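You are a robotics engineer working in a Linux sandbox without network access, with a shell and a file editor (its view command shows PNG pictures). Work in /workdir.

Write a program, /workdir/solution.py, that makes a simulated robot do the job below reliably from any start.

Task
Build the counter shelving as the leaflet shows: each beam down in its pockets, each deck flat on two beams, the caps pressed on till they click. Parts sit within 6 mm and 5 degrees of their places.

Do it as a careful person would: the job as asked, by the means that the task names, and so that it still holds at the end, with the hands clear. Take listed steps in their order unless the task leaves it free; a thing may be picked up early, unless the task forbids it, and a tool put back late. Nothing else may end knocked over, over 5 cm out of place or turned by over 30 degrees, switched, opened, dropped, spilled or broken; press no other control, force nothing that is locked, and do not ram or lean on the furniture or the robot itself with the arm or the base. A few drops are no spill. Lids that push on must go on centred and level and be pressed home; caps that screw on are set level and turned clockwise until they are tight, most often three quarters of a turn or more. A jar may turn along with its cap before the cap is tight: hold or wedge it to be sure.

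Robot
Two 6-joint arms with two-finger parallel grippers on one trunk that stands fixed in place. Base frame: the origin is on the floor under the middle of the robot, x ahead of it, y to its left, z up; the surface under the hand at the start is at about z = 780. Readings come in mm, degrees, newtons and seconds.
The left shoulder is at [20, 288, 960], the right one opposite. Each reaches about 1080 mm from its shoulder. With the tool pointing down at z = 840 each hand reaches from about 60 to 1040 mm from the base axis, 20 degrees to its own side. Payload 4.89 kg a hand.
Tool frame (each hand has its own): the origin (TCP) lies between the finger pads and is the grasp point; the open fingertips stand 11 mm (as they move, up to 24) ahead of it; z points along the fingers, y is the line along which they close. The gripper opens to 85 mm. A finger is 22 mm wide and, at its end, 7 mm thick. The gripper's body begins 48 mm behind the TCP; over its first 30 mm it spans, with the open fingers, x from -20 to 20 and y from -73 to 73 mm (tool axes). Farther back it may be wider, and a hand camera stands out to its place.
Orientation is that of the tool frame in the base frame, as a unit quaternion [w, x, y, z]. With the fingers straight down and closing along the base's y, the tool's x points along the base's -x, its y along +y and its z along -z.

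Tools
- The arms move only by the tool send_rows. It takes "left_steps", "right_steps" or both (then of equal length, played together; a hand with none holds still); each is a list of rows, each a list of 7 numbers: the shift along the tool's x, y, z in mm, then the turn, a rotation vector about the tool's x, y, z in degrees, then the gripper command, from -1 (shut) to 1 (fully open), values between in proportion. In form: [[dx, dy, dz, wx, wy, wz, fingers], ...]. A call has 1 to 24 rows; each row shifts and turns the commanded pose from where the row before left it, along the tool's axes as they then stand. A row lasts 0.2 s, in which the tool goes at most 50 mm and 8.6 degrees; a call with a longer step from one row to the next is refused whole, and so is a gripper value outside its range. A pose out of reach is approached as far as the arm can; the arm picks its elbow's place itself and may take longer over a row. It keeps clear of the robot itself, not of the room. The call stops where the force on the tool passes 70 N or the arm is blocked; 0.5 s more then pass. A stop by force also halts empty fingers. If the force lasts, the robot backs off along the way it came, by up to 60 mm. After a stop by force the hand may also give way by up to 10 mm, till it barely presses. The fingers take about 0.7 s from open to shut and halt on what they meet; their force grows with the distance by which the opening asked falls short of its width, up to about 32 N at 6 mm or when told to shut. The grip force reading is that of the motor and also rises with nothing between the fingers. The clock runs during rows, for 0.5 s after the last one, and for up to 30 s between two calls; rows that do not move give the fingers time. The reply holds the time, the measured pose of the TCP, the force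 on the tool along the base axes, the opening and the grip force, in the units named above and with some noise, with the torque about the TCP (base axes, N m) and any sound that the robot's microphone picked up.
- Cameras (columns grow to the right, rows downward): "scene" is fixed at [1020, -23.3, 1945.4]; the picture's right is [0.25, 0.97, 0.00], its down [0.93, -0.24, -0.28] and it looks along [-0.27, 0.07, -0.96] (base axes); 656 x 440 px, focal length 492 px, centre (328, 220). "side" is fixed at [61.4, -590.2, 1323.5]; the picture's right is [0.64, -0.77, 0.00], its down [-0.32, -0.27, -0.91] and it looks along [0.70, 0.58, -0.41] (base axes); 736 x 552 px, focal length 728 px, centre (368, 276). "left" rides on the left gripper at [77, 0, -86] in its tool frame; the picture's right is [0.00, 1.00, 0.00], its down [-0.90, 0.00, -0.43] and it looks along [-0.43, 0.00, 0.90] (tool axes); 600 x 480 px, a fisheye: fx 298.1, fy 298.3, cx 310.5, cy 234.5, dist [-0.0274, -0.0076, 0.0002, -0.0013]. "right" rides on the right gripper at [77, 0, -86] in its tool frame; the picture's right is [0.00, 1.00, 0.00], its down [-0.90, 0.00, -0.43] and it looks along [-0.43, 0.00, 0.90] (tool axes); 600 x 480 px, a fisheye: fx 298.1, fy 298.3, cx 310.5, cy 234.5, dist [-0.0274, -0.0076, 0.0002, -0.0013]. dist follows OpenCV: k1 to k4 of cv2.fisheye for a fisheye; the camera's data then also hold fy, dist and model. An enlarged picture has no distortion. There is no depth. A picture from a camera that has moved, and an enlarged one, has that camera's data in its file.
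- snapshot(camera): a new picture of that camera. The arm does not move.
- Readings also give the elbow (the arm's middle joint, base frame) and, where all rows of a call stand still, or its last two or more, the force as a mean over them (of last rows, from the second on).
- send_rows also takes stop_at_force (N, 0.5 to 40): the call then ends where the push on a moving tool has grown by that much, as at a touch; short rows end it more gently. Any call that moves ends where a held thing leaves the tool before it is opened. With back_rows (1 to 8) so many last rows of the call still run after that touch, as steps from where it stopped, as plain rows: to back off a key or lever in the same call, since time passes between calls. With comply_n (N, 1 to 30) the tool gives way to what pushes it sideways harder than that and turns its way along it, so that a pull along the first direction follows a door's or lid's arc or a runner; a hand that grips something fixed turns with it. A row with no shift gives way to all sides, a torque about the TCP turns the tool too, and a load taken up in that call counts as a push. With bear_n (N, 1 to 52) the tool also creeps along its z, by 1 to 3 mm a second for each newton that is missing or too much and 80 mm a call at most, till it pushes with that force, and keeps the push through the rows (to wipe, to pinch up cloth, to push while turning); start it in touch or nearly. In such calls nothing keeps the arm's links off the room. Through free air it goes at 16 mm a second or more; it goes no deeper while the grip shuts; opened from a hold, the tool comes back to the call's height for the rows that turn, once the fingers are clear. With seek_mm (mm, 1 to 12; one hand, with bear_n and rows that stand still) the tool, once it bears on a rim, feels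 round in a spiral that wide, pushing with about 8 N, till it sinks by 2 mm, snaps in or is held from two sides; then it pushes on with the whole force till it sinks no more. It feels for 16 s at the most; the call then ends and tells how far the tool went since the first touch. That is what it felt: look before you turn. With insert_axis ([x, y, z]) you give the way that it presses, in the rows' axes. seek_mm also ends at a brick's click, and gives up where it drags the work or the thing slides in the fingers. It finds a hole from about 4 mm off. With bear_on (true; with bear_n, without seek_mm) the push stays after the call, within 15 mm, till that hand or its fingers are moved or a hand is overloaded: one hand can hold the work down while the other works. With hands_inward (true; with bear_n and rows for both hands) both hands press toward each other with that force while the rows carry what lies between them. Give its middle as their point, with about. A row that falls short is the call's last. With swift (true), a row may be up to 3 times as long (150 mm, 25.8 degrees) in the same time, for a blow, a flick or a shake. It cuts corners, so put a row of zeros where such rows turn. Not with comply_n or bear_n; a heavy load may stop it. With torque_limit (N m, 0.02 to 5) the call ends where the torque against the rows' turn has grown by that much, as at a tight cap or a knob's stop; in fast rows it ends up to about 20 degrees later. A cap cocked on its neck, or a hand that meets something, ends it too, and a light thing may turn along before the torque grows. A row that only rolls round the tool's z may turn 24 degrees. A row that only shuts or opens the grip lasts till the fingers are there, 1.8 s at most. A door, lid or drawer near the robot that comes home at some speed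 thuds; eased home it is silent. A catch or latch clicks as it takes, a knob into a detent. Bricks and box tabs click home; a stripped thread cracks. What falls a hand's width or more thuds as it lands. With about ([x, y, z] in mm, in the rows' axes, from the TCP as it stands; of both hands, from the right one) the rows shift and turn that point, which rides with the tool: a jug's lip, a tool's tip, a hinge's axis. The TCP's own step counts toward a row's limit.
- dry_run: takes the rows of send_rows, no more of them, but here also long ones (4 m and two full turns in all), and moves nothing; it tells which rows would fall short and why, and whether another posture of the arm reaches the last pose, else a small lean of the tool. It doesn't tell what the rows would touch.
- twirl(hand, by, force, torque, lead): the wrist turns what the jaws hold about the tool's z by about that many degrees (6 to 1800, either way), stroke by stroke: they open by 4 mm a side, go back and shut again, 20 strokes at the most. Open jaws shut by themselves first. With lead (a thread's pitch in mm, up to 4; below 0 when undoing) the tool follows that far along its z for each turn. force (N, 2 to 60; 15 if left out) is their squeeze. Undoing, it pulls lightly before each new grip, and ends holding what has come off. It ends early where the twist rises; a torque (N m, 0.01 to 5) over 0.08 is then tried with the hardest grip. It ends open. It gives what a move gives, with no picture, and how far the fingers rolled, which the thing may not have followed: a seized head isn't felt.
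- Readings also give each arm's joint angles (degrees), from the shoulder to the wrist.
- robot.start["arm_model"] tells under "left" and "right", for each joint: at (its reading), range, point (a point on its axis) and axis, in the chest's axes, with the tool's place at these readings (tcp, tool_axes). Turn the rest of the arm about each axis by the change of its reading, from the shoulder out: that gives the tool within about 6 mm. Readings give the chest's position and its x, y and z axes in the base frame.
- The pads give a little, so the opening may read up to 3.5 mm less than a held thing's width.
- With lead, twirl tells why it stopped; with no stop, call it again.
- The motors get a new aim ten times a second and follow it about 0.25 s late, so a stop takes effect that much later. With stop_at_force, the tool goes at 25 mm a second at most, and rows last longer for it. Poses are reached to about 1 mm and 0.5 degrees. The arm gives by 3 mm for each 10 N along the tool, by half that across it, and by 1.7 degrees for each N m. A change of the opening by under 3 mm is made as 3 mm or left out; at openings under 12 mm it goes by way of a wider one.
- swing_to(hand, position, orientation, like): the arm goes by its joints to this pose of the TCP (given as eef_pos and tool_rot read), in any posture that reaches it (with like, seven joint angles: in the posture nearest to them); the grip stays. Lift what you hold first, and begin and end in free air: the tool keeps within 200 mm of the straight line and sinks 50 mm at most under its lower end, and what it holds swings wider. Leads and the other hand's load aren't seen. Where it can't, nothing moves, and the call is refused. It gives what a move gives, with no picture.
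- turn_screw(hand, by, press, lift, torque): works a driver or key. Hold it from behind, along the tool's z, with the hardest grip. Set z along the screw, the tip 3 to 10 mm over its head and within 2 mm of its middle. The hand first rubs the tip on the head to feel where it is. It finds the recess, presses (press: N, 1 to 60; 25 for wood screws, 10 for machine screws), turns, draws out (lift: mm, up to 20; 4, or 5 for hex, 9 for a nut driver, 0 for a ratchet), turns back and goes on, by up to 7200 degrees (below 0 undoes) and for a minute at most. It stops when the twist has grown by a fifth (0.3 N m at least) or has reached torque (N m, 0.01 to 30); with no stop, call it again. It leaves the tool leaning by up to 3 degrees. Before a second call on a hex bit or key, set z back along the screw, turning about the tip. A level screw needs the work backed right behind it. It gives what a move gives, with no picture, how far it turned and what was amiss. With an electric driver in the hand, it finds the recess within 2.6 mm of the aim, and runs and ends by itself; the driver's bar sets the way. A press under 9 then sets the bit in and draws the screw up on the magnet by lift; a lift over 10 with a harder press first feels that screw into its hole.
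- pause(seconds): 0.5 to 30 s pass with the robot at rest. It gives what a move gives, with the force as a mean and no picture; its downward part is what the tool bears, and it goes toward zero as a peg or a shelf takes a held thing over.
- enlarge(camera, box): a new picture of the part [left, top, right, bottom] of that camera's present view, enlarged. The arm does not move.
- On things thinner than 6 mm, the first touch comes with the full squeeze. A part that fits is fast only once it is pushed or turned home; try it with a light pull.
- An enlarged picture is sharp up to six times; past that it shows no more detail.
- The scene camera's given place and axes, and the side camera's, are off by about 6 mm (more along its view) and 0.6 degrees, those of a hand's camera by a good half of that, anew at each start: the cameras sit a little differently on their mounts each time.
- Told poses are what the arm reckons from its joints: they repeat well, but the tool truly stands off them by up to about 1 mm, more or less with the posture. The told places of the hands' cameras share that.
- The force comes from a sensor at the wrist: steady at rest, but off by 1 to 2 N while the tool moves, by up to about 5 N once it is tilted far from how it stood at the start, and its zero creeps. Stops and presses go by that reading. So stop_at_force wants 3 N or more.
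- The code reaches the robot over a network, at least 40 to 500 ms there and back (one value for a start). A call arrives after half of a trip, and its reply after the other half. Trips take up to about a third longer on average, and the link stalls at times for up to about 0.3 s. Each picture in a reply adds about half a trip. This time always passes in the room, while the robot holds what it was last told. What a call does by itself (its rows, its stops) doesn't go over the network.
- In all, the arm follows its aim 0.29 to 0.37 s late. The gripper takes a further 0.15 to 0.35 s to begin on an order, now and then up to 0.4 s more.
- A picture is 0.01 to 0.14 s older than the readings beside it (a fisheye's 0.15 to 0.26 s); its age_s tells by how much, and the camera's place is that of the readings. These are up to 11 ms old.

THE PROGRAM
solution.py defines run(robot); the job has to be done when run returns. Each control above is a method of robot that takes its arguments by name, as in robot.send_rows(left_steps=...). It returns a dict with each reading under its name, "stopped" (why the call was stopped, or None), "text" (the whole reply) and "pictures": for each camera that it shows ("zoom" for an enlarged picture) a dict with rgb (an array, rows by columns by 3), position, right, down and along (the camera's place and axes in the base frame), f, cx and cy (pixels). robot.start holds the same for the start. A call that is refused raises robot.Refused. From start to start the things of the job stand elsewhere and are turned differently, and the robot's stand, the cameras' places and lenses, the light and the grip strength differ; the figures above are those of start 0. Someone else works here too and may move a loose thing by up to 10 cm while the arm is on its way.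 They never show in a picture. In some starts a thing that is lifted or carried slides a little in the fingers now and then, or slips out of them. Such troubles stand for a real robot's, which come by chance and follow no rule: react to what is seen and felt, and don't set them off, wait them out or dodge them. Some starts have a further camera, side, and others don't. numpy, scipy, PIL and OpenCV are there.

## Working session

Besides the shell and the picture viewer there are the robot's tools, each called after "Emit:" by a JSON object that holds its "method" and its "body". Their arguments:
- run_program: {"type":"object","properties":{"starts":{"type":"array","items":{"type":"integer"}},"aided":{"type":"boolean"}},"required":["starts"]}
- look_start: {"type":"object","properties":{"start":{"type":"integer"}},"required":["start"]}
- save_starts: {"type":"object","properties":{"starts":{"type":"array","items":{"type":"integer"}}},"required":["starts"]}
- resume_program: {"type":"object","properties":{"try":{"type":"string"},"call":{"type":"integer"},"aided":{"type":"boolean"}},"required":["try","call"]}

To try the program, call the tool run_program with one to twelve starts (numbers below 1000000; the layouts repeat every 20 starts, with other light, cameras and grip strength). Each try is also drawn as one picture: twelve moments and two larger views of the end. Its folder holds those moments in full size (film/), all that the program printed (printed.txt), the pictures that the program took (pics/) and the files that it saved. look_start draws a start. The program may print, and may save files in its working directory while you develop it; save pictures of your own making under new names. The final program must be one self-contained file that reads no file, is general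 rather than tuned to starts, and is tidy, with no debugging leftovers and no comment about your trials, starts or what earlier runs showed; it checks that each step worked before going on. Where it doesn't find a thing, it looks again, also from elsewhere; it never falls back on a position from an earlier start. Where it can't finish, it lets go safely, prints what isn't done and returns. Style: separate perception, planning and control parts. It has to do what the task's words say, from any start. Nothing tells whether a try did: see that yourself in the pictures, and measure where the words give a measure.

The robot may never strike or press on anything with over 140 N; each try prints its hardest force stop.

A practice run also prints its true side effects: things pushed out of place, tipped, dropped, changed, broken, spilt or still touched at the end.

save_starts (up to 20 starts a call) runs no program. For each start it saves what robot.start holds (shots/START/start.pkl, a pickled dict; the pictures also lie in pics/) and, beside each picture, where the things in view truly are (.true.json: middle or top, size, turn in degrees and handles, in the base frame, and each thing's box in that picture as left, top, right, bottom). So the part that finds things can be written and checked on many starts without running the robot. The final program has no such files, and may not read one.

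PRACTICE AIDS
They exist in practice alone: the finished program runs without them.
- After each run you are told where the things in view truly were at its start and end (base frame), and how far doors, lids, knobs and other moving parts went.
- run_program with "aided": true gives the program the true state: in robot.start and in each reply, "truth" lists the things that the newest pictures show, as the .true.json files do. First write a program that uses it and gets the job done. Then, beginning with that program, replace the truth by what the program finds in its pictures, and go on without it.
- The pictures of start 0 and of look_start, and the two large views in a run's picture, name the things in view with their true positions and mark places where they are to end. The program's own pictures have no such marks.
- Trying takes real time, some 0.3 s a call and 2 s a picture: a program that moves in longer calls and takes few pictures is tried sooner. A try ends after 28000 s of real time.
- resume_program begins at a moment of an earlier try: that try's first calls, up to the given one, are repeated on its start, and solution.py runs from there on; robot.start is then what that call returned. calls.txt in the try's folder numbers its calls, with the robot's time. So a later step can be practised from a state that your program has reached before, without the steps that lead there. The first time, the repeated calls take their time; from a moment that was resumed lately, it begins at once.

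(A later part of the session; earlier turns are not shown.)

Emit:
{"method": "run_program", "body": {"starts": [162,164,166,168,169,170]}}

```text
start 162: the program ran to its end; ended at 1729 s after 890 calls; force stops 0; side effects: none; picture: runs/044_start162/film.png
truly, at the start (base frame, mm): shelving post middle [834.0, -298.0, 823.0], turned -97.0 degrees; shelving post middle [976.0, -246.0, 793.0], turned -78.0 degrees; shelving post middle [836.0, -358.0, 913.0], turned -38.0 degrees; shelving post middle [1002.0, -65.0, 787.0], turned 17.0 degrees; shelving beam middle [776.0, -279.0, 801.0], turned -90.0 degrees; shelving beam middle [747.0, -279.0, 799.0], turned -90.0 degrees; shelving beam middle [714.0, -280.0, 799.0], turned -90.0 degrees; shelving beam middle [681.0, -280.0, 799.0], turned -90.0 degrees; shelving beam middle [648.0, -280.0, 799.0], turned -90.0 degrees; shelving beam middle [615.0, -280.0, 799.0], turned -90.0 degrees; shelving deck middle [647.0, 375.0, 806.0], turned -90.0 degrees; shelving deck middle [761.0, 376.0, 806.0], turned -90.0 degrees; shelving deck middle [933.0, 428.0, 803.0], turned 128.0 degrees; post cap middle [608.0, 227.0, 797.0], turned -82.0 degrees; post cap middle [577.0, 276.0, 789.0], turned -76.0 degrees; post cap middle [634.0, -132.0, 797.0], turned -90.0 degrees
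truly, at the end (base frame, mm): shelving post middle [699.0, -60.0, 921.0], turned 90.0 degrees; shelving post middle [619.0, 160.0, 921.0], turned 90.0 degrees; shelving post middle [699.0, 160.0, 921.0], turned 90.0 degrees; shelving post middle [619.0, -60.0, 921.0], turned 90.0 degrees; shelving beam middle [619.0, 50.0, 1019.0], turned -90.0 degrees; shelving beam middle [699.0, 50.0, 1019.0], turned -90.0 degrees; shelving beam middle [619.0, 50.0, 944.0], turned -90.0 degrees; shelving beam middle [699.0, 51.0, 944.0], turned -90.0 degrees; shelving beam middle [619.0, 50.0, 869.0], turned -90.0 degrees; shelving beam middle [699.0, 51.0, 869.0], turned 90.0 degrees; shelving deck middle [660.0, 49.0, 892.0], turned -90.0 degrees; shelving deck middle [660.0, 50.0, 1042.0], turned -90.0 degrees; shelving deck middle [660.0, 51.0, 967.0], turned 90.0 degrees; post cap middle [619.0, 160.0, 1043.0], turned -90.0 degrees; post cap middle [619.0, -60.0, 1043.0], turned -90.0 degrees; post cap middle [699.0, -60.0, 1043.0], turned -90.0 degrees
The shelving is built.

start 164: the program ran to its end; ended at 1456 s after 755 calls; force stops 0; side effects: none; picture: runs/044_start164/film.png
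truly, at the start (base frame, mm): shelving post middle [840.0, -314.0, 825.0], turned -92.0 degrees; shelving post middle [981.0, -42.0, 789.0], turned 79.0 degrees; shelving post middle [963.0, -177.0, 789.0], turned 13.0 degrees; shelving post middle [750.0, -168.0, 819.0], turned -122.0 degrees; shelving beam middle [780.0, -280.0, 799.0], turned -90.0 degrees; shelving beam middle [747.0, -280.0, 799.0], turned -90.0 degrees; shelving beam middle [714.0, -280.0, 799.0], turned -90.0 degrees; shelving beam middle [681.0, -280.0, 799.0], turned -90.0 degrees; shelving beam middle [648.0, -280.0, 799.0], turned -90.0 degrees; shelving beam middle [615.0, -280.0, 799.0], turned -90.0 degrees; shelving deck middle [649.0, 375.0, 806.0], turned -90.0 degrees; shelving deck middle [765.0, 375.0, 806.0], turned -90.0 degrees; shelving deck middle [928.0, 445.0, 803.0], turned -23.0 degrees; post cap middle [651.0, 246.0, 797.0], turned 146.0 degrees; post cap middle [700.0, 232.0, 797.0], turned -90.0 degrees; post cap middle [635.0, -132.0, 797.0], turned -90.0 degrees
truly, at the end (base frame, mm): shelving post middle [699.0, 159.0, 921.0], turned 89.0 degrees; shelving post middle [616.0, -60.0, 921.0], turned 89.0 degrees; shelving post middle [619.0, 160.0, 921.0], turned 89.0 degrees; shelving post middle [697.0, -60.0, 921.0], turned 89.0 degrees; shelving beam middle [617.0, 51.0, 1019.0], turned -91.0 degrees; shelving beam middle [698.0, 51.0, 869.0], turned 89.0 degrees; shelving beam middle [698.0, 50.0, 1019.0], turned 90.0 degrees; shelving beam middle [618.0, 50.0, 869.0], turned 89.0 degrees; shelving beam middle [698.0, 49.0, 944.0], turned -90.0 degrees; shelving beam middle [617.0, 51.0, 944.0], turned -91.0 degrees; shelving deck middle [659.0,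 50.0, 1042.0], turned -91.0 degrees; shelving deck middle [659.0, 50.0, 967.0], turned -91.0 degrees; shelving deck middle [658.0, 49.0, 892.0], turned -91.0 degrees; post cap middle [699.0, 159.0, 1043.0], turned 90.0 degrees; post cap middle [697.0, -60.0, 1043.0], turned -91.0 degrees; post cap middle [619.0, 160.0, 1043.0], turned -91.0 degrees
The shelving is built.

start 166: the program ran to its end; ended at 1253 s after 679 calls; force stops 0; side effects: none; picture: runs/044_start166/film.png
truly, at the start (base frame, mm): shelving post middle [860.0, -397.0, 794.0], turned -59.0 degrees; shelving post middle [773.0, -140.0, 822.0], turned -144.0 degrees; shelving post middle [760.0, -382.0, 812.0], turned 136.0 degrees; shelving post middle [1010.0, -100.0, 787.0], turned 0.0 degrees; shelving beam middle [779.0, -280.0, 799.0], turned -90.0 degrees; shelving beam middle [746.0, -280.0, 799.0], turned -90.0 degrees; shelving beam middle [713.0, -280.0, 799.0], turned -90.0 degrees; shelving beam middle [680.0, -280.0, 799.0], turned -90.0 degrees; shelving beam middle [647.0, -280.0, 799.0], turned -90.0 degrees; shelving beam middle [614.0, -280.0, 799.0], turned -90.0 degrees; shelving deck middle [637.0, 419.0, 806.0], turned -101.0 degrees; shelving deck middle [760.0, 376.0, 806.0], turned -90.0 degrees; shelving deck middle [941.0, 386.0, 803.0], turned 32.0 degrees; post cap middle [581.0, 285.0, 793.0], turned 160.0 degrees; post cap middle [649.0, 296.0, 797.0], turned -144.0 degrees; post cap middle [634.0, -132.0, 797.0], turned -90.0 degrees
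truly, at the end (base frame, mm): shelving post middle [620.0, 159.0, 921.0], turned 89.0 degrees; shelving post middle [700.0, 159.0, 921.0], turned 89.0 degrees; shelving post middle [698.0, -61.0, 921.0], turned -91.0 degrees; shelving post middle [618.0, -60.0, 921.0], turned 89.0 degrees; shelving beam middle [699.0, 50.0, 1019.0], turned -91.0 degrees; shelving beam middle [699.0, 50.0, 869.0], turned 89.0 degrees; shelving beam middle [619.0, 51.0, 1019.0], turned -90.0 degrees; shelving beam middle [619.0, 49.0, 869.0], turned 90.0 degrees; shelving beam middle [699.0, 50.0, 944.0], turned -91.0 degrees; shelving beam middle [619.0, 50.0, 944.0], turned -90.0 degrees; shelving deck middle [659.0, 49.0, 1042.0], turned -90.0 degrees; shelving deck middle [660.0, 50.0, 967.0], turned -90.0 degrees; shelving deck middle [659.0, 49.0, 892.0], turned 89.0 degrees; post cap middle [698.0, -60.0, 1043.0], turned 89.0 degrees; post cap middle [700.0, 159.0, 1043.0], turned -91.0 degrees; post cap middle [620.0, 159.0, 1043.0], turned -90.0 degrees
The shelving is built.

start 168: the program ran to its end; ended at 1503 s after 738 calls; force stops 0; side effects: none; picture: runs/044_start168/film.png
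truly, at the start (base frame, mm): shelving post middle [974.0, -42.0, 789.0], turned -122.0 degrees; shelving post middle [948.0, -150.0, 794.0], turned -113.0 degrees; shelving post middle [976.0, -242.0, 905.0], turned -6.0 degrees; shelving post middle [894.0, -352.0, 793.0], turned 101.0 degrees; shelving beam middle [780.0, -230.0, 799.0], turned -90.0 degrees; shelving beam middle [747.0, -230.0, 799.0], turned -90.0 degrees; shelving beam middle [714.0, -230.0, 799.0], turned -90.0 degrees; shelving beam middle [681.0, -230.0, 799.0], turned -90.0 degrees; shelving beam middle [648.0, -230.0, 799.0], turned -90.0 degrees; shelving beam middle [615.0, -230.0, 799.0], turned -90.0 degrees; shelving deck middle [649.0, 425.0, 806.0], turned -90.0 degrees; shelving deck middle [765.0, 425.0, 806.0], turned -90.0 degrees; shelving deck middle [981.0, 436.0, 803.0], turned 37.0 degrees; post cap middle [581.0, 315.0, 789.0], turned -111.0 degrees; post cap middle [688.0, 269.0, 797.0], turned 155.0 degrees; post cap middle [635.0, -82.0, 797.0], turned -90.0 degrees
truly, at the end (base frame, mm): shelving post middle [618.0, -10.0, 921.0], turned 90.0 degrees; shelving post middle [619.0, 209.0, 921.0], turned 90.0 degrees; shelving post middle [698.0, -10.0, 921.0], turned 89.0 degrees; shelving post middle [699.0, 209.0, 921.0], turned 90.0 degrees; shelving beam middle [618.0, 100.0, 1019.0], turned 90.0 degrees; shelving beam middle [699.0, 100.0, 1019.0], turned -90.0 degrees; shelving beam middle [699.0, 100.0, 869.0], turned -90.0 degrees; shelving beam middle [619.0, 100.0, 944.0], turned -90.0 degrees; shelving beam middle [619.0, 100.0, 869.0], turned 90.0 degrees; shelving beam middle [699.0, 100.0, 944.0], turned -90.0 degrees; shelving deck middle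 [659.0, 100.0, 967.0], turned -90.0 degrees; shelving deck middle [659.0, 100.0, 892.0], turned -90.0 degrees; shelving deck middle [658.0, 100.0, 1042.0], turned 90.0 degrees; post cap middle [618.0, -10.0, 1043.0], turned -91.0 degrees; post cap middle [619.0, 209.0, 1043.0], turned -90.0 degrees; post cap middle [699.0, 209.0, 1043.0], turned -91.0 degrees
The shelving is built.

start 169: the program ran to its end; ended at 1543 s after 750 calls; force stops 0; side effects: none; picture: runs/044_start169/film.png
truly, at the start (base frame, mm): shelving post middle [712.0, -173.0, 829.0], turned -115.0 degrees; shelving post middle [816.0, -256.0, 826.0], turned 75.0 degrees; shelving post middle [981.0, -3.0, 789.0], turned 31.0 degrees; shelving post middle [773.0, -262.0, 821.0], turned -153.0 degrees; shelving beam middle [780.0, -280.0, 799.0], turned -90.0 degrees; shelving beam middle [747.0, -280.0, 799.0], turned -90.0 degrees; shelving beam middle [714.0, -280.0, 799.0], turned -90.0 degrees; shelving beam middle [681.0, -280.0, 799.0], turned -90.0 degrees; shelving beam middle [811.0, -283.0, 799.0], turned 88.0 degrees; shelving beam middle [615.0, -280.0, 799.0], turned -90.0 degrees; shelving deck middle [649.0, 375.0, 806.0], turned -90.0 degrees; shelving deck middle [765.0, 375.0, 806.0], turned -90.0 degrees; shelving deck middle [900.0, 390.0, 806.0], turned 108.0 degrees; post cap middle [580.0, 256.0, 793.0], turned 118.0 degrees; post cap middle [637.0, 251.0, 797.0], turned -44.0 degrees; post cap middle [635.0, -130.0, 797.0], turned -91.0 degrees
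truly, at the end (base frame, mm): shelving post middle [699.0, 159.0, 921.0], turned 90.0 degrees; shelving post middle [698.0, -61.0, 921.0], turned -91.0 degrees; shelving post middle [618.0, -60.0, 921.0], turned 89.0 degrees; shelving post middle [619.0, 159.0, 921.0], turned 90.0 degrees; shelving beam middle [618.0, 49.0, 1019.0], turned -90.0 degrees; shelving beam middle [699.0, 49.0, 869.0], turned -90.0 degrees; shelving beam middle [618.0, 51.0, 944.0], turned -90.0 degrees; shelving beam middle [699.0, 48.0, 944.0], turned -90.0 degrees; shelving beam middle [619.0, 51.0, 869.0], turned -90.0 degrees; shelving beam middle [699.0, 51.0, 1019.0], turned -90.0 degrees; shelving deck middle [660.0, 50.0, 1042.0], turned -91.0 degrees; shelving deck middle [659.0, 50.0, 967.0], turned -90.0 degrees; shelving deck middle [659.0, 49.0, 892.0], turned 90.0 degrees; post cap middle [698.0, -61.0, 1043.0], turned 89.0 degrees; post cap middle [699.0, 159.0, 1043.0], turned -90.0 degrees; post cap middle [617.0, -60.0, 1043.0], turned -90.0 degrees
The shelving is built.

start 170: the program ran to its end; ended at 1465 s after 776 calls; force stops 0; side effects: none; picture: runs/044_start170/film.png
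truly, at the start (base frame, mm): shelving post middle [797.0, -368.0, 822.0], turned 25.0 degrees; shelving post middle [986.0, -267.0, 789.0], turned -116.0 degrees; shelving post middle [970.0, -479.0, 792.0], turned -159.0 degrees; shelving post middle [927.0, -105.0, 805.0], turned -53.0 degrees; shelving beam middle [781.0, -380.0, 799.0], turned -90.0 degrees; shelving beam middle [748.0, -380.0, 799.0], turned -90.0 degrees; shelving beam middle [714.0, -380.0, 799.0], turned -90.0 degrees; shelving beam middle [681.0, -380.0, 799.0], turned -90.0 degrees; shelving beam middle [648.0, -380.0, 799.0], turned -90.0 degrees; shelving beam middle [615.0, -380.0, 799.0], turned -90.0 degrees; shelving deck middle [653.0, 336.0, 806.0], turned -104.0 degrees; shelving deck middle [786.0, 344.0, 803.0], turned 91.0 degrees; shelving deck middle [913.0, 319.0, 806.0], turned 88.0 degrees; post cap middle [788.0, 211.0, 797.0], turned -42.0 degrees; post cap middle [574.0, 139.0, 790.0], turned -64.0 degrees; post cap middle [635.0, -232.0, 797.0], turned -90.0 degrees
truly, at the end (base frame, mm): shelving post middle [698.0, 60.0, 921.0], turned -90.0 degrees; shelving post middle [618.0, 60.0, 921.0], turned 90.0 degrees; shelving post middle [699.0, -160.0, 921.0], turned 90.0 degrees; shelving post middle [619.0, -160.0, 921.0], turned -90.0 degrees; shelving beam middle [619.0, -49.0, 1019.0], turned -90.0 degrees; shelving beam middle [699.0, -50.0, 1019.0], turned -90.0 degrees; shelving beam middle [619.0, -49.0, 944.0], turned -90.0 degrees; shelving beam middle [699.0, -49.0, 869.0], turned -90.0 degrees; shelving beam middle [699.0, -49.0, 944.0], turned -90.0 degrees; shelving beam middle [619.0, -51.0, 869.0], turned 90.0 degrees; shelving deck middle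 [659.0, -50.0, 1042.0], turned -90.0 degrees; shelving deck middle [659.0, -50.0, 967.0], turned 90.0 degrees; shelving deck middle [659.0, -50.0, 892.0], turned 90.0 degrees; post cap middle [698.0, 60.0, 1043.0], turned -90.0 degrees; post cap middle [619.0, -160.0, 1043.0], turned 90.0 degrees; post cap middle [618.0, 60.0, 1043.0], turned -90.0 degrees
The shelving is built.
```

```bash
cd /workdir
for s in 162 164 166 168 169 170; do echo "== $s"; grep -h "TROUBLE\|LOST\|thud\|HOOK" runs/044_start$s/log.txt | cut -c1-150; grep -c snap runs/044_start$s/log.txt; grep "SEATED.*cap" runs/044_start$s/log.txt | cut -c1-120; cat runs/044_start$s/printed.txt | tail -3; done
```

```text
== 162
c146 p63 t300 TROUBLE the rear right post doesn't go in
c151 p65 t312 TROUBLE the shelving isn't where it was
c283 p107 t599 TROUBLE a post has moved
c364 p137 t767 TROUBLE the right hand met something
8
c769 p295 t1522 SEATED rear left cap 0.76 56.9 [-0.01 0.03 -0.58 -0.10 0.03 0.10]
c803 p306 t1586 SEATED rear right cap 0.77 58.1 [0.01 -0.07 -0.41 -0.14 0.03 0.08]
c843 p322 t1654 SEATED front left cap 0.79 55.7 [-0.05 -0.03 -0.25 0.05 0.04 0.06]
c888 p340 t1721 SEATED front right cap 0.73 51.4 [-0.14 0.10 -0.02 -0.05 -0.02 0.08]
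The shelving is built.
== 164
8
c616 p226 t1203 SEATED rear left cap 0.80 59.8 [-0.40 0.20 -0.16 -0.09 -0.03 0.07]
c649 p237 t1263 SEATED rear right cap 0.77 57.4 [0.04 0.01 -0.39 -0.11 -0.05 0.05]
c686 p248 t1327 SEATED front left cap 0.68 51.1 [0.24 -0.06 -0.26 -0.04 0.03 0.10]
c753 p274 t1447 SEATED front right cap 0.62 46.7 [0.20 0.03 -0.71 -0.04 0.00 0.09]
The shelving is built.
== 166
8
c553 p215 t1047 SEATED rear left cap 0.80 60.1 [-0.01 -0.10 -0.55 0.02 -0.02 -0.05]
c591 p229 t1116 SEATED rear right cap 0.79 59.5 [-0.02 -0.05 -0.23 -0.08 -0.03 0.04]
c637 p247 t1187 SEATED front left cap 0.64 47.7 [-0.09 -0.27 0.20 0.03 0.06 -0.00]
c677 p263 t1244 SEATED front right cap 0.74 51.0 [-0.02 0.04 0.04 -0.00 -0.03 -0.02]
The shelving is built.
== 168
8
c624 p230 t1288 SEATED rear left cap 0.76 56.8 [0.21 0.12 0.07 -0.05 -0.06 0.03]
c658 p241 t1354 SEATED rear right cap 0.77 57.7 [0.01 0.01 -0.55 -0.08 0.03 -0.02]
c695 p254 t1426 SEATED front left cap 0.78 53.6 [-0.01 0.16 -0.40 0.00 0.01 0.02]
c736 p270 t1495 SEATED front right cap 0.77 57.5 [-0.05 0.09 0.10 -0.06 0.05 0.03]
The shelving is built.
== 169
8
c632 p242 t1316 SEATED rear left cap 0.75 56.4 [0.23 0.05 -0.44 -0.04 0.01 -0.07]
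c669 p256 t1387 SEATED rear right cap 0.77 49.9 [-0.07 0.13 -0.32 -0.06 -0.08 -0.08]
c710 p272 t1463 SEATED front left cap 0.66 49.8 [0.02 -0.08 -0.79 -0.01 0.01 0.04]
c748 p286 t1534 SEATED front right cap 0.64 48.3 [0.19 0.07 -0.55 -0.00 0.02 0.02]
The shelving is built.
== 170
8
c658 p245 t1255 SEATED rear left cap 0.76 52.6 [0.04 -0.07 -0.34 -0.07 0.04 -0.07]
c700 p261 t1324 SEATED rear right cap 0.78 53.8 [0.02 0.12 -0.65 -0.12 -0.03 0.03]
c736 p272 t1388 SEATED front left cap 0.73 54.9 [0.21 0.02 -0.11 0.00 0.02 0.08]
c773 p285 t1452 SEATED front right cap 0.75 48.6 [0.31 -0.13 0.08 -0.09 0.12 0.13]
The shelving is built.
```

View /workdir/runs/044_start162/film.png

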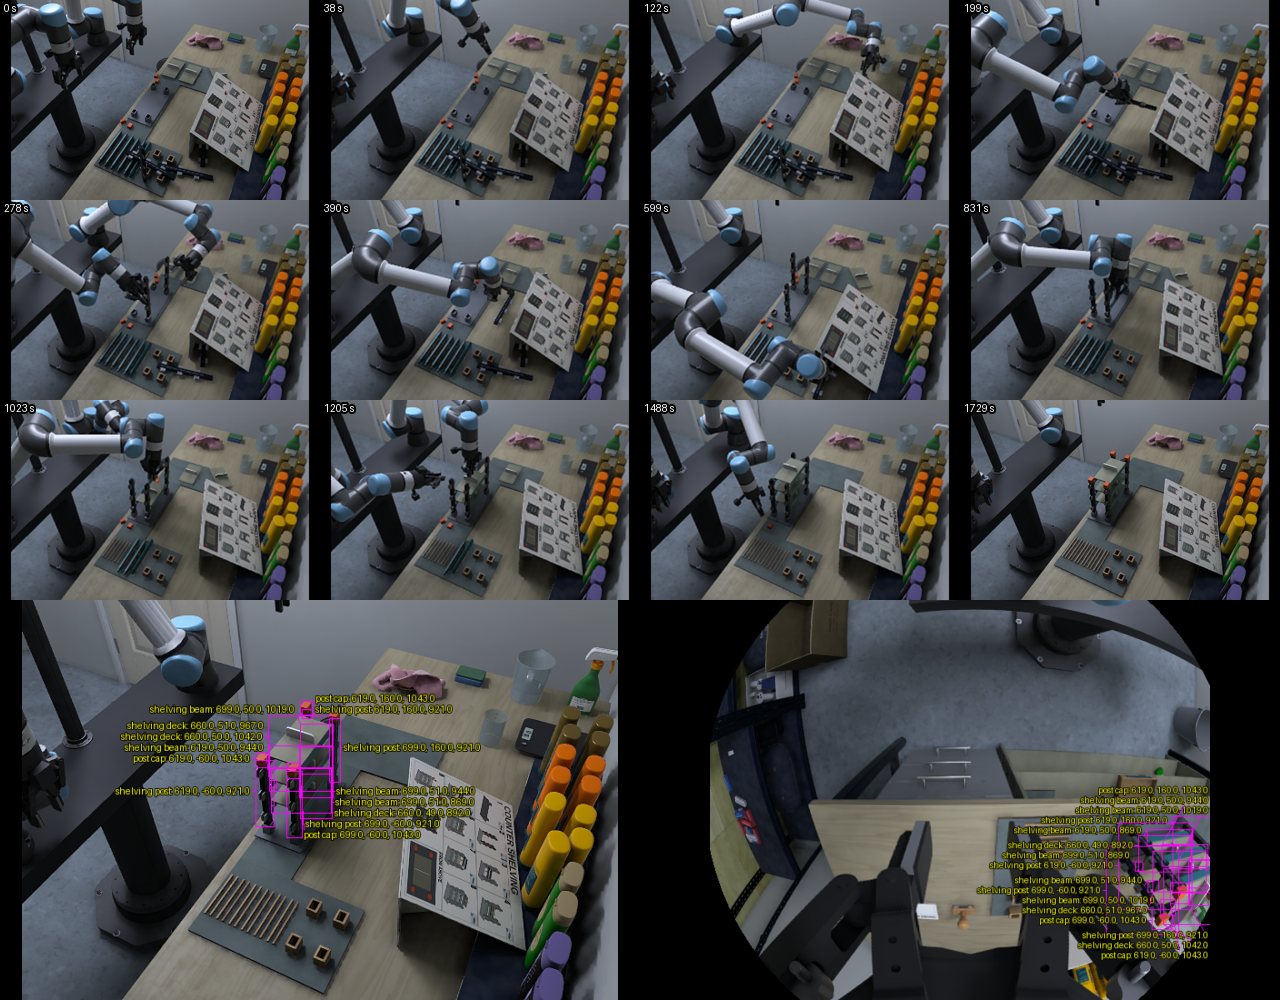

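```bash
cd /workdir; awk '{c=substr($1,2)+0} c>=112 && c<=235' runs/044_start162/log.txt | cut -c1-190 | grep -v CHECKPOINT
```

```text
c113 p45 t270 shelving 0.49 93.4 [-0.19 0.51 -0.05 0.00 0.00 -0.20]
c113 p45 t270 shelving 0.59 136.4 [1.62 -0.76 1.24 0.01 0.02 0.16]
c113 p45 t270   post 1 1 0.72 132.7 [-0.04 -0.01 -0.01]
c113 p45 t270 load 2 True 0.53 93.8 [0.18 0.29 -0.30 1.27 0.09 -0.02]
c113 p45 t270 align [-0.52 0.23 -0.02] 0.89 False
c118 p48 t275 shelving 0.56 120.4 [0.92 0.27 -0.30 -0.00 -0.01 0.40]
c118 p48 t275 shelving 0.60 134.8 [0.80 -1.00 1.53 0.03 0.02 -0.19]
c118 p48 t275   post 1 1 0.71 124.1 [-0.01 0.02 -0.02]
c118 p48 t275 load 3 True 0.55 106.7 [0.04 -0.66 -0.85 0.79 0.01 -0.01]
c118 p48 t275 align [1.56 1.03 0.55] 0.83 True
c120 p48 t280 descend 6 True [-0.54 0.06 32.0] [1.30 1.10 0.20] [-0.17 0.10 -0.12]
c122 p50 t280 shelving 0.54 96.9 [-0.09 0.00 0.02 -0.00 0.00 -0.12]
c122 p50 t280 shelving 0.60 137.9 [0.95 -0.97 1.58 0.04 0.02 -0.09]
c122 p50 t280   post 1 1 0.74 125.8 [0.00 0.04 -0.02]
c122 p50 t280 load 2 True 0.63 105.4 [0.05 0.24 1.60 -1.68 0.09 -0.04]
c122 p50 t280   then 33.6
c126 p53 t281 shelving 0.58 121.5 [0.03 0.18 -0.23 -0.00 -0.01 0.06]
c126 p53 t281 shelving 0.61 139.3 [0.81 -1.13 1.75 0.03 0.04 -0.16]
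c126 p53 t281   post 1 1 0.71 125.5 [0.03 0.07 -0.01]
c126 p53 t281 load 3 True 0.66 121.2 [-0.30 0.10 -0.02 -0.25 -0.12 0.03]
c126 p53 t281 align [1.21 -0.45 -0.83] 1.78 False
c130 p56 t284 shelving 0.54 117.0 [-0.01 0.21 -0.09 0.00 0.00 -0.02]
c130 p56 t284 shelving 0.59 135.3 [0.88 -1.38 1.93 0.03 0.04 -0.12]
c130 p56 t284   post 1 1 0.70 122.2 [0.04 0.08 -0.03]
c130 p56 t284 load 3 True 0.62 116.6 [0.38 0.06 -0.82 1.18 0.01 0.01]
c130 p56 t284 align [-0.17 0.36 0.37] 1.45 False
c132 p56 t288 descend 6 True [-0.62 0.72 33.0] [1.00 1.30 -0.10] [-0.19 0.07 -0.13]
c134 p58 t288 shelving 0.52 93.5 [-0.67 -0.15 -0.08 0.00 0.00 -0.28]
c134 p58 t288 shelving 0.59 134.8 [1.55 -1.20 1.93 0.04 0.03 0.16]
c134 p58 t288   post 1 1 0.71 121.3 [0.06 0.08 -0.01]
c134 p58 t288 load 2 True 0.59 99.4 [-0.34 0.62 -0.02 0.27 -0.10 -0.02]
c134 p58 t288   then 33.0
c138 p61 t290 shelving 0.56 115.2 [0.74 0.11 0.01 0.00 -0.01 0.28]
c138 p61 t290 shelving 0.60 136.3 [0.76 -1.29 1.90 0.04 0.03 -0.13]
c138 p61 t290   post 1 1 0.71 122.8 [0.11 0.12 0.02]
c138 p61 t290 load 3 True 0.50 97.2 [0.28 -0.56 -1.39 1.15 0.02 0.00]
c138 p61 t290 align [-0.09 0.45 1.23] 1.50 True
c140 p61 t294 descend 6 True [-0.68 0.14 31.8] [0.80 1.10 0.10] [-0.18 -0.02 -0.12]
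c142 p63 t294 shelving 0.58 101.0 [-0.60 0.23 0.08 0.00 0.01 -0.27]
c142 p63 t294 shelving 0.60 137.8 [1.26 -1.55 1.86 0.02 0.04 0.08]
c142 p63 t294   post 1 1 0.76 128.8 [0.15 0.17 0.01]
c142 p63 t294 load 2 True 0.58 98.0 [-0.05 0.44 1.80 -1.86 0.05 -0.02]
c142 p63 t294   then 33.5
c146 p63 t300 TROUBLE the rear right post doesn't go in
c146 p63 t300 INSERT front left post 7.00
c149 p63 t312 watched True [-0.02 281.8 80.1]
c151 p65 t312 shelving 0.35 44.5 [0.54 0.07 0.00 -0.00 0.00 0.19]
c151 p65 t312 TROUBLE the shelving isn't where it was
c169 p73 t344 fixtures [-0.26 -1.16 0.03 -0.00 0.00 -0.03] [0.49 -1.80 1.94 -0.00 0.00 0.15]
c169 p73 t344 STAGE [830.0 113.1 787.0 90.0 0.00 0.00]
c174 p74 t360 load 1 False 0.72 72.3 [0.45 -0.83 0.78 -1.33 0.32 0.07]
c176 p74 t365 put down -0.96
c178 p74 t369 stirred [976.4 -245.6]
c188 p79 t390 inspect post [830.1 112.9 786.1] [0.78 0.74 0.69] [[0.69 0.33] [0.66 0.58] [0.66 175.2]]
c188 p79 t390 MOVE Pick post [829.9 112.4 785.7 90.0 0.07 -0.11] right 7.80 [0.00 21.6 2.21 90.7 90.7 -52.4]
c192 p80 t403 glance 0.85 124.4 [0.43 -0.49 -0.19] 0.04
c194 p80 t407 approach None [-0.29 0.24 -0.04 0.06 -0.13 -0.10] [0.50 0.40 -1.20]
c195 p80 t408 shut 20.0 20 [0.40 1.40 -1.00] 39.9
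c196 p80 t412 lifted 20.0 [1.10 1.00 -3.20]
c197 p81 t412 load 1 False 0.87 69.7 [0.22 -0.05 -0.21 -0.72 -0.20 -0.01]
c197 p81 t412 INSERT rear right post 0.00
c199 p81 t423 watched True [-99.9 275.6 39.1]
c201 p83 t423 shelving 0.58 31.3 [-0.56 1.39 -0.43 0.00 0.02 0.16]
c201 p83 t423 shelving 0.60 174.9 [0.28 -0.74 0.50 0.18 -0.02 -0.13]
c201 p83 t423   post 1 1 0.86 126.8 [0.33 -0.17 0.01]
c201 p83 t423 load 2 True 0.80 142.2 [-0.70 0.90 -0.39 0.05 0.05 -0.01]
c201 p83 t423 align [0.56 2.76 0.16] 0.24 False
c204 p85 t424 shelving 0.59 32.4 [0.27 -0.07 -0.23 0.00 0.02 0.11]
c204 p85 t424 shelving 0.62 181.0 [-0.01 -0.75 0.74 0.14 -0.02 -0.22]
c204 p85 t424   post 1 1 0.87 127.8 [0.44 -0.32 0.01]
c204 p85 t424 load 2 True 0.80 143.9 [0.09 -0.61 -0.11 -0.03 -0.05 -0.01]
c204 p85 t424 align [-0.29 0.09 -0.70] 0.20 False
c209 p88 t429 shelving 0.58 67.7 [0.26 -0.28 -0.10 -0.01 0.03 -0.02]
c209 p88 t429 shelving 0.64 178.4 [-0.34 -0.49 0.85 0.14 -0.03 -0.22]
c209 p88 t429   post 1 1 0.86 127.1 [0.48 -0.38 0.02]
c209 p88 t429 load 3 True 0.79 166.9 [-0.40 -0.36 -0.04 0.12 -0.02 0.01]
c209 p88 t429 align [0.15 -0.29 -0.41] 0.46 False
c211 p88 t434 descend 6 True [0.47 -0.51 0.01] [1.30 1.60 0.20] [-0.16 -0.09 -0.17]
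c215 p90 t438 shelving 0.63 151.3 [0.27 0.33 -0.06 -0.01 -0.03 -0.17]
c215 p90 t438 shelving 0.63 172.6 [-0.50 -0.84 0.86 0.15 -0.02 -0.04]
c215 p90 t438   post 1 1 0.87 187.4 [0.46 -0.39 0.04]
c215 p90 t438 SEATED rear right post 0.75 142.4 [-0.31 0.24 -0.10 -0.09 -0.05 -0.04]
c220 p92 t453 inspect post [976.6 -245.5 791.5] [0.76 0.76 0.74] [[0.38 0.71] [0.55 3.90] [0.55 176.2]]
c220 p92 t453 MOVE Pick post [976.4 -245.4 791.9 -61.4 -75.9 80.1] right 7.21 [0.00 -16.4 -3.68 -80.2 -80.2 -61.5]
c223 p93 t459 glance 0.78 133.6 [0.70 -0.14 -0.04] 0.28
c225 p93 t464 approach None [0.16 0.56 0.45 -0.11 -0.22 0.02] [0.70 0.90 -0.10]
c226 p93 t465 shut 20.0 20 [0.00 1.30 -0.30] 39.9
c227 p93 t469 lifted 20.0 [0.60 0.50 -2.20]
c228 p94 t469 load 1 False 0.73 84.0 [-0.52 -0.17 0.10 -0.31 0.12 -0.04]
c228 p94 t469 INSERT front left post 3.33
c232 p94 t486 watched True [-0.32 281.5 79.2]
c234 p96 t486 shelving 0.66 122.6 [-0.11 0.01 -0.88 0.05 -0.03 0.09]
c234 p96 t486 shelving 0.56 215.3 [-0.48 -1.39 1.39 0.05 -0.02 -0.17]
c234 p96 t486   post 1 1 0.72 88.4 [0.43 -0.39 0.06]
c234 p96 t486   post 1 -1 0.78 173.4 [-0.06 -0.05 -0.03]
c234 p96 t486 load 2 True 0.81 180.7 [0.62 -0.02 -0.42 0.19 -0.11 -0.09]
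c234 p96 t486 align [-0.22 0.08 1.18] 0.76 False
```

Emit:
{"method": "run_program", "body": {"starts": [171,173,174,177,178,179]}}

```text
start 171: the program ran to its end; ended at 1619 s after 826 calls; force stops 0; side effects: none; picture: runs/045_start171/film.png
truly, at the start (base frame, mm): shelving post middle [735.0, -232.0, 821.0], turned 93.0 degrees; shelving post middle [998.0, -196.0, 787.0], turned 19.0 degrees; shelving post middle [951.0, -247.0, 905.0], turned 103.0 degrees; shelving post middle [925.0, -377.0, 795.0], turned -96.0 degrees; shelving beam middle [768.0, -277.0, 798.0], turned -90.0 degrees; shelving beam middle [747.0, -279.0, 799.0], turned -90.0 degrees; shelving beam middle [714.0, -279.0, 799.0], turned -90.0 degrees; shelving beam middle [681.0, -280.0, 799.0], turned -90.0 degrees; shelving beam middle [648.0, -280.0, 799.0], turned -90.0 degrees; shelving beam middle [571.0, -273.0, 786.0], turned -81.0 degrees; shelving deck middle [649.0, 375.0, 806.0], turned -90.0 degrees; shelving deck middle [759.0, 376.0, 806.0], turned -89.0 degrees; shelving deck middle [947.0, 408.0, 803.0], turned -151.0 degrees; post cap middle [621.0, 249.0, 797.0], turned -87.0 degrees; post cap middle [685.0, 249.0, 797.0], turned 15.0 degrees; post cap middle [636.0, -132.0, 797.0], turned -90.0 degrees
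truly, at the end (base frame, mm): shelving post middle [694.0, -61.0, 921.0], turned -91.0 degrees; shelving post middle [614.0, -60.0, 921.0], turned 89.0 degrees; shelving post middle [696.0, 159.0, 921.0], turned 89.0 degrees; shelving post middle [616.0, 159.0, 921.0], turned 89.0 degrees; shelving beam middle [615.0, 48.0, 1019.0], turned 89.0 degrees; shelving beam middle [696.0, 49.0, 1019.0], turned 89.0 degrees; shelving beam middle [615.0, 49.0, 869.0], turned -91.0 degrees; shelving beam middle [615.0, 51.0, 944.0], turned -91.0 degrees; shelving beam middle [695.0, 48.0, 944.0], turned -91.0 degrees; shelving beam middle [695.0, 48.0, 869.0], turned 89.0 degrees; shelving deck middle [655.0, 49.0, 1042.0], turned -91.0 degrees; shelving deck middle [655.0, 49.0, 967.0], turned -91.0 degrees; shelving deck middle [655.0, 49.0, 892.0], turned -91.0 degrees; post cap middle [696.0, 159.0, 1043.0], turned -91.0 degrees; post cap middle [616.0, 159.0, 1043.0], turned 89.0 degrees; post cap middle [694.0, -61.0, 1043.0], turned -91.0 degrees
The shelving is built.

start 173: the program ran to its end; ended at 1532 s after 739 calls; force stops 0; side effects: none; picture: runs/045_start173/film.png
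truly, at the start (base frame, mm): shelving post middle [974.0, -208.0, 913.0], turned -74.0 degrees; shelving post middle [918.0, -394.0, 795.0], turned 128.0 degrees; shelving post middle [1036.0, -100.0, 789.0], turned 44.0 degrees; shelving post middle [811.0, -187.0, 816.0], turned -122.0 degrees; shelving beam middle [830.0, -280.0, 799.0], turned -90.0 degrees; shelving beam middle [797.0, -280.0, 799.0], turned -90.0 degrees; shelving beam middle [764.0, -280.0, 799.0], turned -90.0 degrees; shelving beam middle [731.0, -280.0, 799.0], turned -90.0 degrees; shelving beam middle [698.0, -280.0, 799.0], turned -90.0 degrees; shelving beam middle [665.0, -280.0, 799.0], turned -90.0 degrees; shelving deck middle [699.0, 375.0, 806.0], turned -90.0 degrees; shelving deck middle [815.0, 375.0, 806.0], turned -90.0 degrees; shelving deck middle [968.0, 359.0, 803.0], turned 166.0 degrees; post cap middle [624.0, 246.0, 790.0], turned 78.0 degrees; post cap middle [698.0, 236.0, 797.0], turned -88.0 degrees; post cap middle [680.0, -131.0, 797.0], turned -102.0 degrees
truly, at the end (base frame, mm): shelving post middle [747.0, -60.0, 921.0], turned -90.0 degrees; shelving post middle [669.0, 159.0, 921.0], turned 89.0 degrees; shelving post middle [667.0, -60.0, 921.0], turned 89.0 degrees; shelving post middle [749.0, 159.0, 921.0], turned 89.0 degrees; shelving beam middle [748.0, 50.0, 1019.0], turned 89.0 degrees; shelving beam middle [668.0, 49.0, 944.0], turned -91.0 degrees; shelving beam middle [748.0, 49.0, 869.0], turned -91.0 degrees; shelving beam middle [748.0, 49.0, 944.0], turned 89.0 degrees; shelving beam middle [668.0, 49.0, 869.0], turned 89.0 degrees; shelving beam middle [668.0, 49.0, 1019.0], turned 90.0 degrees; shelving deck middle [709.0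, 50.0, 892.0], turned -90.0 degrees; shelving deck middle [709.0, 49.0, 967.0], turned -91.0 degrees; shelving deck middle [708.0, 49.0, 1042.0], turned -90.0 degrees; post cap middle [747.0, -60.0, 1043.0], turned -89.0 degrees; post cap middle [749.0, 158.0, 1043.0], turned -91.0 degrees; post cap middle [667.0, -59.0, 1043.0], turned -90.0 degrees
The shelving is built.

start 174: the program ran to its end; ended at 1546 s after 768 calls; force stops 0; side effects: none; picture: runs/045_start174/film.png
truly, at the start (base frame, mm): shelving post middle [972.0, -374.0, 791.0], turned 16.0 degrees; shelving post middle [766.0, -185.0, 819.0], turned -1.0 degrees; shelving post middle [992.0, -86.0, 789.0], turned -152.0 degrees; shelving post middle [964.0, -219.0, 793.0], turned 34.0 degrees; shelving beam middle [780.0, -280.0, 799.0], turned -90.0 degrees; shelving beam middle [747.0, -280.0, 799.0], turned -90.0 degrees; shelving beam middle [714.0, -280.0, 799.0], turned -90.0 degrees; shelving beam middle [681.0, -280.0, 799.0], turned -90.0 degrees; shelving beam middle [648.0, -280.0, 799.0], turned -90.0 degrees; shelving beam middle [615.0, -280.0, 799.0], turned -90.0 degrees; shelving deck middle [649.0, 375.0, 806.0], turned -90.0 degrees; shelving deck middle [765.0, 375.0, 806.0], turned -90.0 degrees; shelving deck middle [961.0, 411.0, 803.0], turned 24.0 degrees; post cap middle [622.0, 235.0, 797.0], turned 30.0 degrees; post cap middle [681.0, 253.0, 797.0], turned 155.0 degrees; post cap middle [635.0, -132.0, 797.0], turned -90.0 degrees
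truly, at the end (base frame, mm): shelving post middle [699.0, -60.0, 921.0], turned 90.0 degrees; shelving post middle [699.0, 160.0, 921.0], turned 90.0 degrees; shelving post middle [618.0, -60.0, 921.0], turned 90.0 degrees; shelving post middle [619.0, 160.0, 921.0], turned 90.0 degrees; shelving beam middle [618.0, 51.0, 1019.0], turned -90.0 degrees; shelving beam middle [699.0, 50.0, 869.0], turned 90.0 degrees; shelving beam middle [618.0, 50.0, 944.0], turned -90.0 degrees; shelving beam middle [619.0, 49.0, 869.0], turned 90.0 degrees; shelving beam middle [699.0, 51.0, 1019.0], turned 90.0 degrees; shelving beam middle [699.0, 51.0, 944.0], turned -90.0 degrees; shelving deck middle [660.0, 50.0, 967.0], turned -90.0 degrees; shelving deck middle [659.0, 50.0, 892.0], turned -90.0 degrees; shelving deck middle [659.0, 51.0, 1042.0], turned 90.0 degrees; post cap middle [699.0, -60.0, 1043.0], turned 90.0 degrees; post cap middle [699.0, 160.0, 1043.0], turned 91.0 degrees; post cap middle [619.0, 159.0, 1043.0], turned -90.0 degrees
The shelving is built.

start 177: the program ran to its end; ended at 2272 s after 1086 calls; force stops 0; side effects: none; picture: runs/045_start177/film.png
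truly, at the start (base frame, mm): shelving post middle [1001.0, 70.0, 789.0], turned -127.0 degrees; shelving post middle [1032.0, -134.0, 804.0], turned 160.0 degrees; shelving post middle [978.0, -21.0, 789.0], turned 80.0 degrees; shelving post middle [950.0, -175.0, 794.0], turned -89.0 degrees; shelving beam middle [780.0, -180.0, 799.0], turned -90.0 degrees; shelving beam middle [747.0, -180.0, 799.0], turned -90.0 degrees; shelving beam middle [714.0, -180.0, 799.0], turned -90.0 degrees; shelving beam middle [681.0, -180.0, 799.0], turned -90.0 degrees; shelving beam middle [573.0, -142.0, 791.0], turned -92.0 degrees; shelving beam middle [615.0, -180.0, 799.0], turned -90.0 degrees; shelving deck middle [649.0, 475.0, 806.0], turned -90.0 degrees; shelving deck middle [765.0, 475.0, 806.0], turned -90.0 degrees; shelving deck middle [922.0, 491.0, 806.0], turned 53.0 degrees; post cap middle [635.0, 332.0, 797.0], turned -90.0 degrees; post cap middle [696.0, 350.0, 797.0], turned 25.0 degrees; post cap middle [635.0, -32.0, 797.0], turned -90.0 degrees
truly, at the end (base frame, mm): shelving post middle [618.0, 40.0, 921.0], turned 90.0 degrees; shelving post middle [698.0, 40.0, 921.0], turned 89.0 degrees; shelving post middle [619.0, 260.0, 921.0], turned 89.0 degrees; shelving post middle [700.0, 259.0, 921.0], turned 90.0 degrees; shelving beam middle [618.0, 150.0, 869.0], turned 90.0 degrees; shelving beam middle [700.0, 150.0, 1019.0], turned -91.0 degrees; shelving beam middle [699.0, 150.0, 944.0], turned -91.0 degrees; shelving beam middle [618.0, 150.0, 944.0], turned -90.0 degrees; shelving beam middle [699.0, 149.0, 869.0], turned -90.0 degrees; shelving beam middle [618.0, 150.0, 1019.0], turned -90.0 degrees; shelving deck middle [659.0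, 151.0, 1042.0], turned -91.0 degrees; shelving deck middle [659.0, 150.0, 967.0], turned -91.0 degrees; shelving deck middle [659.0, 150.0, 892.0], turned 89.0 degrees; post cap middle [701.0, 259.0, 1043.0], turned -90.0 degrees; post cap middle [619.0, 260.0, 1043.0], turned 89.0 degrees; post cap middle [698.0, 40.0, 1043.0], turned -90.0 degrees
The shelving is built.

start 178: the program ran to its end; ended at 1818 s after 834 calls; force stops 0; side effects: none; picture: runs/045_start178/film.png
truly, at the start (base frame, mm): shelving post middle [938.0, -149.0, 795.0], turned 109.0 degrees; shelving post middle [717.0, -330.0, 790.0], turned -102.0 degrees; shelving post middle [873.0, -137.0, 825.0], turned -148.0 degrees; shelving post middle [982.0, -289.0, 905.0], turned 144.0 degrees; shelving beam middle [779.0, -180.0, 799.0], turned -90.0 degrees; shelving beam middle [746.0, -180.0, 799.0], turned -90.0 degrees; shelving beam middle [713.0, -180.0, 799.0], turned -90.0 degrees; shelving beam middle [680.0, -180.0, 799.0], turned -90.0 degrees; shelving beam middle [647.0, -180.0, 799.0], turned -90.0 degrees; shelving beam middle [614.0, -180.0, 799.0], turned -90.0 degrees; shelving deck middle [646.0, 475.0, 806.0], turned -90.0 degrees; shelving deck middle [760.0, 476.0, 806.0], turned -90.0 degrees; shelving deck middle [948.0, 428.0, 803.0], turned -5.0 degrees; post cap middle [633.0, 332.0, 797.0], turned -90.0 degrees; post cap middle [578.0, 338.0, 793.0], turned -11.0 degrees; post cap middle [634.0, -32.0, 797.0], turned -90.0 degrees
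truly, at the end (base frame, mm): shelving post middle [618.0, 40.0, 921.0], turned 90.0 degrees; shelving post middle [698.0, 260.0, 921.0], turned 90.0 degrees; shelving post middle [697.0, 40.0, 921.0], turned 90.0 degrees; shelving post middle [618.0, 260.0, 921.0], turned -90.0 degrees; shelving beam middle [698.0, 151.0, 944.0], turned -90.0 degrees; shelving beam middle [618.0, 151.0, 944.0], turned -90.0 degrees; shelving beam middle [618.0, 150.0, 869.0], turned 90.0 degrees; shelving beam middle [698.0, 150.0, 869.0], turned 90.0 degrees; shelving beam middle [697.0, 151.0, 1019.0], turned -90.0 degrees; shelving beam middle [618.0, 151.0, 1019.0], turned -90.0 degrees; shelving deck middle [659.0, 151.0, 892.0], turned -90.0 degrees; shelving deck middle [658.0, 151.0, 967.0], turned -90.0 degrees; shelving deck middle [659.0, 150.0, 1042.0], turned 90.0 degrees; post cap middle [697.0, 40.0, 1043.0], turned -91.0 degrees; post cap middle [619.0, 41.0, 1043.0], turned 90.0 degrees; post cap middle [698.0, 259.0, 1043.0], turned -90.0 degrees
The shelving is built.

start 179: the program ran to its end; ended at 2240 s after 1018 calls; force stops 0; side effects: none; picture: runs/045_start179/film.png
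truly, at the start (base frame, mm): shelving post middle [856.0, -157.0, 811.0], turned -156.0 degrees; shelving post middle [765.0, -250.0, 816.0], turned 179.0 degrees; shelving post middle [859.0, -264.0, 913.0], turned 96.0 degrees; shelving beam middle [780.0, -280.0, 799.0], turned -90.0 degrees; shelving beam middle [747.0, -280.0, 799.0], turned -90.0 degrees; shelving beam middle [715.0, -280.0, 799.0], turned -90.0 degrees; shelving beam middle [682.0, -280.0, 799.0], turned -90.0 degrees; shelving beam middle [649.0, -280.0, 799.0], turned -90.0 degrees; shelving beam middle [615.0, -280.0, 799.0], turned -90.0 degrees; shelving deck middle [657.0, 407.0, 806.0], turned 92.0 degrees; shelving deck middle [759.0, 376.0, 806.0], turned -90.0 degrees; shelving deck middle [949.0, 380.0, 805.0], turned 98.0 degrees; post cap middle [578.0, 234.0, 790.0], turned 105.0 degrees; post cap middle [697.0, 232.0, 797.0], turned -90.0 degrees; post cap middle [634.0, -132.0, 797.0], turned -90.0 degrees; post cap middle [699.0, -132.0, 797.0], turned -90.0 degrees
truly, at the end (base frame, mm): shelving post middle [698.0, -60.0, 921.0], turned 90.0 degrees; shelving post middle [617.0, 160.0, 921.0], turned 90.0 degrees; shelving post middle [618.0, -60.0, 921.0], turned 90.0 degrees; shelving post middle [697.0, 160.0, 921.0], turned 90.0 degrees; shelving beam middle [617.0, 51.0, 1019.0], turned -90.0 degrees; shelving beam middle [698.0, 50.0, 1019.0], turned -90.0 degrees; shelving beam middle [617.0, 51.0, 944.0], turned -90.0 degrees; shelving beam middle [697.0, 51.0, 944.0], turned -90.0 degrees; shelving beam middle [617.0, 49.0, 869.0], turned 90.0 degrees; shelving beam middle [698.0, 51.0, 869.0], turned 90.0 degrees; shelving deck middle [658.0, 50.0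, 967.0], turned 90.0 degrees; shelving deck middle [657.0, 50.0, 892.0], turned -90.0 degrees; shelving deck middle [658.0, 50.0, 1042.0], turned 90.0 degrees; post cap middle [618.0, -60.0, 1043.0], turned -90.0 degrees; post cap middle [617.0, 159.0, 1043.0], turned -90.0 degrees; post cap middle [697.0, 159.0, 1043.0], turned -90.0 degrees
The shelving is built.
```

```bash
cd /workdir
for s in 171 173 174 177 178 179; do echo "== $s"; grep -h "TROUBLE\|LOST\|thud\|HOOK" runs/045_start$s/log.txt | cut -c1-150; grep -c "reply.*snap" runs/045_start$s/log.txt; grep "SEATED.*cap" runs/045_start$s/log.txt | cut -c1-100; tail -1 runs/045_start$s/log.txt | cut -c1-100; done
```

```text
== 171
4
c722 p238 t1428 SEATED rear left cap 0.73 54.4 [0.17 0.07 -0.56 -0.08 -0.02 -0.05]
c761 p252 t1495 SEATED rear right cap 0.76 56.8 [-0.14 0.01 -0.42 -0.16 0.02 0.05]
c795 p263 t1557 SEATED front left cap 0.81 49.3 [0.21 0.18 -1.01 -0.03 -0.09 -0.06]
c824 p274 t1610 SEATED front right cap 0.66 49.7 [0.01 -0.06 -0.19 0.01 -0.03 0.02]
c824 p274 t1610 CHECKPOINT built 17 real 2492 cpu 276 MB 655
== 173
4
c624 p235 t1293 SEATED rear left cap 0.81 60.8 [-0.11 -0.03 -0.26 0.01 -0.05 0.07]
c663 p248 t1374 SEATED rear right cap 0.75 47.4 [-0.25 0.04 -0.02 -0.04 -0.02 0.11]
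c700 p262 t1445 SEATED front left cap 0.73 55.0 [0.29 -0.34 -0.85 -0.01 -0.01 0.28]
c737 p273 t1522 SEATED front right cap 0.80 59.7 [0.03 -0.02 -0.66 0.04 0.01 0.16]
c737 p273 t1522 CHECKPOINT built 17 real 2323 cpu 186 MB 667
== 174
4
c646 p241 t1322 SEATED rear left cap 0.82 61.8 [-0.29 -0.01 -0.20 -0.10 0.01 0.10]
c688 p255 t1403 SEATED rear right cap 0.74 55.7 [0.18 0.16 0.03 -0.09 -0.01 0.16]
c731 p271 t1476 SEATED front left cap 0.65 49.0 [-0.04 -0.26 0.07 0.02 0.04 -0.03]
c766 p282 t1537 SEATED front right cap 0.79 54.0 [0.21 0.00 -0.98 -0.04 -0.03 0.10]
c766 p282 t1537 CHECKPOINT built 17 real 2355 cpu 242 MB 646
== 177
c51 p20 t134    reply [heard: thud] [heard]
c55 p22 t142 TROUBLE the shelving isn't where it was
c77 p32 t189 TROUBLE the shelving isn't where it was
c816 p295 t1805 TROUBLE the rear left cap doesn't go in
c882 p334 t1881 TROUBLE the rear left cap doesn't go in
4
c960 p361 t2033 SEATED rear left cap 0.77 57.7 [0.03 -0.34 0.89 0.03 -0.03 0.06]
c994 p372 t2100 SEATED rear right cap 0.78 58.7 [-0.20 -0.03 -0.35 -0.20 0.03 0.18]
c1030 p385 t2169 SEATED front left cap 0.78 58.8 [0.18 -0.00 -0.25 -0.09 0.05 -0.25]
c1072 p401 t2242 SEATED front right cap 0.69 51.9 [0.40 -0.07 -0.70 0.00 0.02 0.02]
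c1085 p402 t2268 CHECKPOINT built 17 real 3458 cpu 382 MB 655
== 178
c45 p19 t120 TROUBLE a post has moved
c634 p262 t1402 TROUBLE the rear left cap doesn't go in
c673 p282 t1467 TROUBLE the rear left cap doesn't go in
4
c717 p294 t1571 SEATED rear left cap 0.77 51.4 [0.11 0.24 -0.46 0.02 0.03 -0.08]
c756 p307 t1650 SEATED rear right cap 0.84 57.0 [-0.14 -0.08 -0.34 0.04 0.03 -0.03]
c796 p320 t1733 SEATED front left cap 0.78 58.3 [0.15 0.07 -0.70 0.06 0.01 0.01]
c832 p333 t1807 SEATED front right cap 0.74 48.3 [-0.35 -0.47 -0.93 0.11 -0.12 0.07]
c832 p333 t1807 CHECKPOINT built 17 real 2752 cpu 284 MB 665
== 179
c410 p141 t1032 TROUBLE the front right post doesn't go in
c447 p158 t1094 TROUBLE the front right post doesn't go in
4
c907 p335 t2024 SEATED rear left cap 0.75 56.5 [0.07 0.09 -0.18 -0.02 0.03 -0.01]
c941 p346 t2084 SEATED rear right cap 0.80 55.1 [-0.02 -0.08 -0.30 -0.09 -0.02 0.08]
c975 p357 t2151 SEATED front left cap 0.66 49.4 [-0.21 0.00 -0.83 -0.01 0.01 -0.02]
c1015 p370 t2226 SEATED front right cap 0.81 52.9 [0.18 -0.06 0.14 0.00 0.04 0.10]
c1015 p370 t2226 CHECKPOINT built 17 real 3432 cpu 584 MB 653
```

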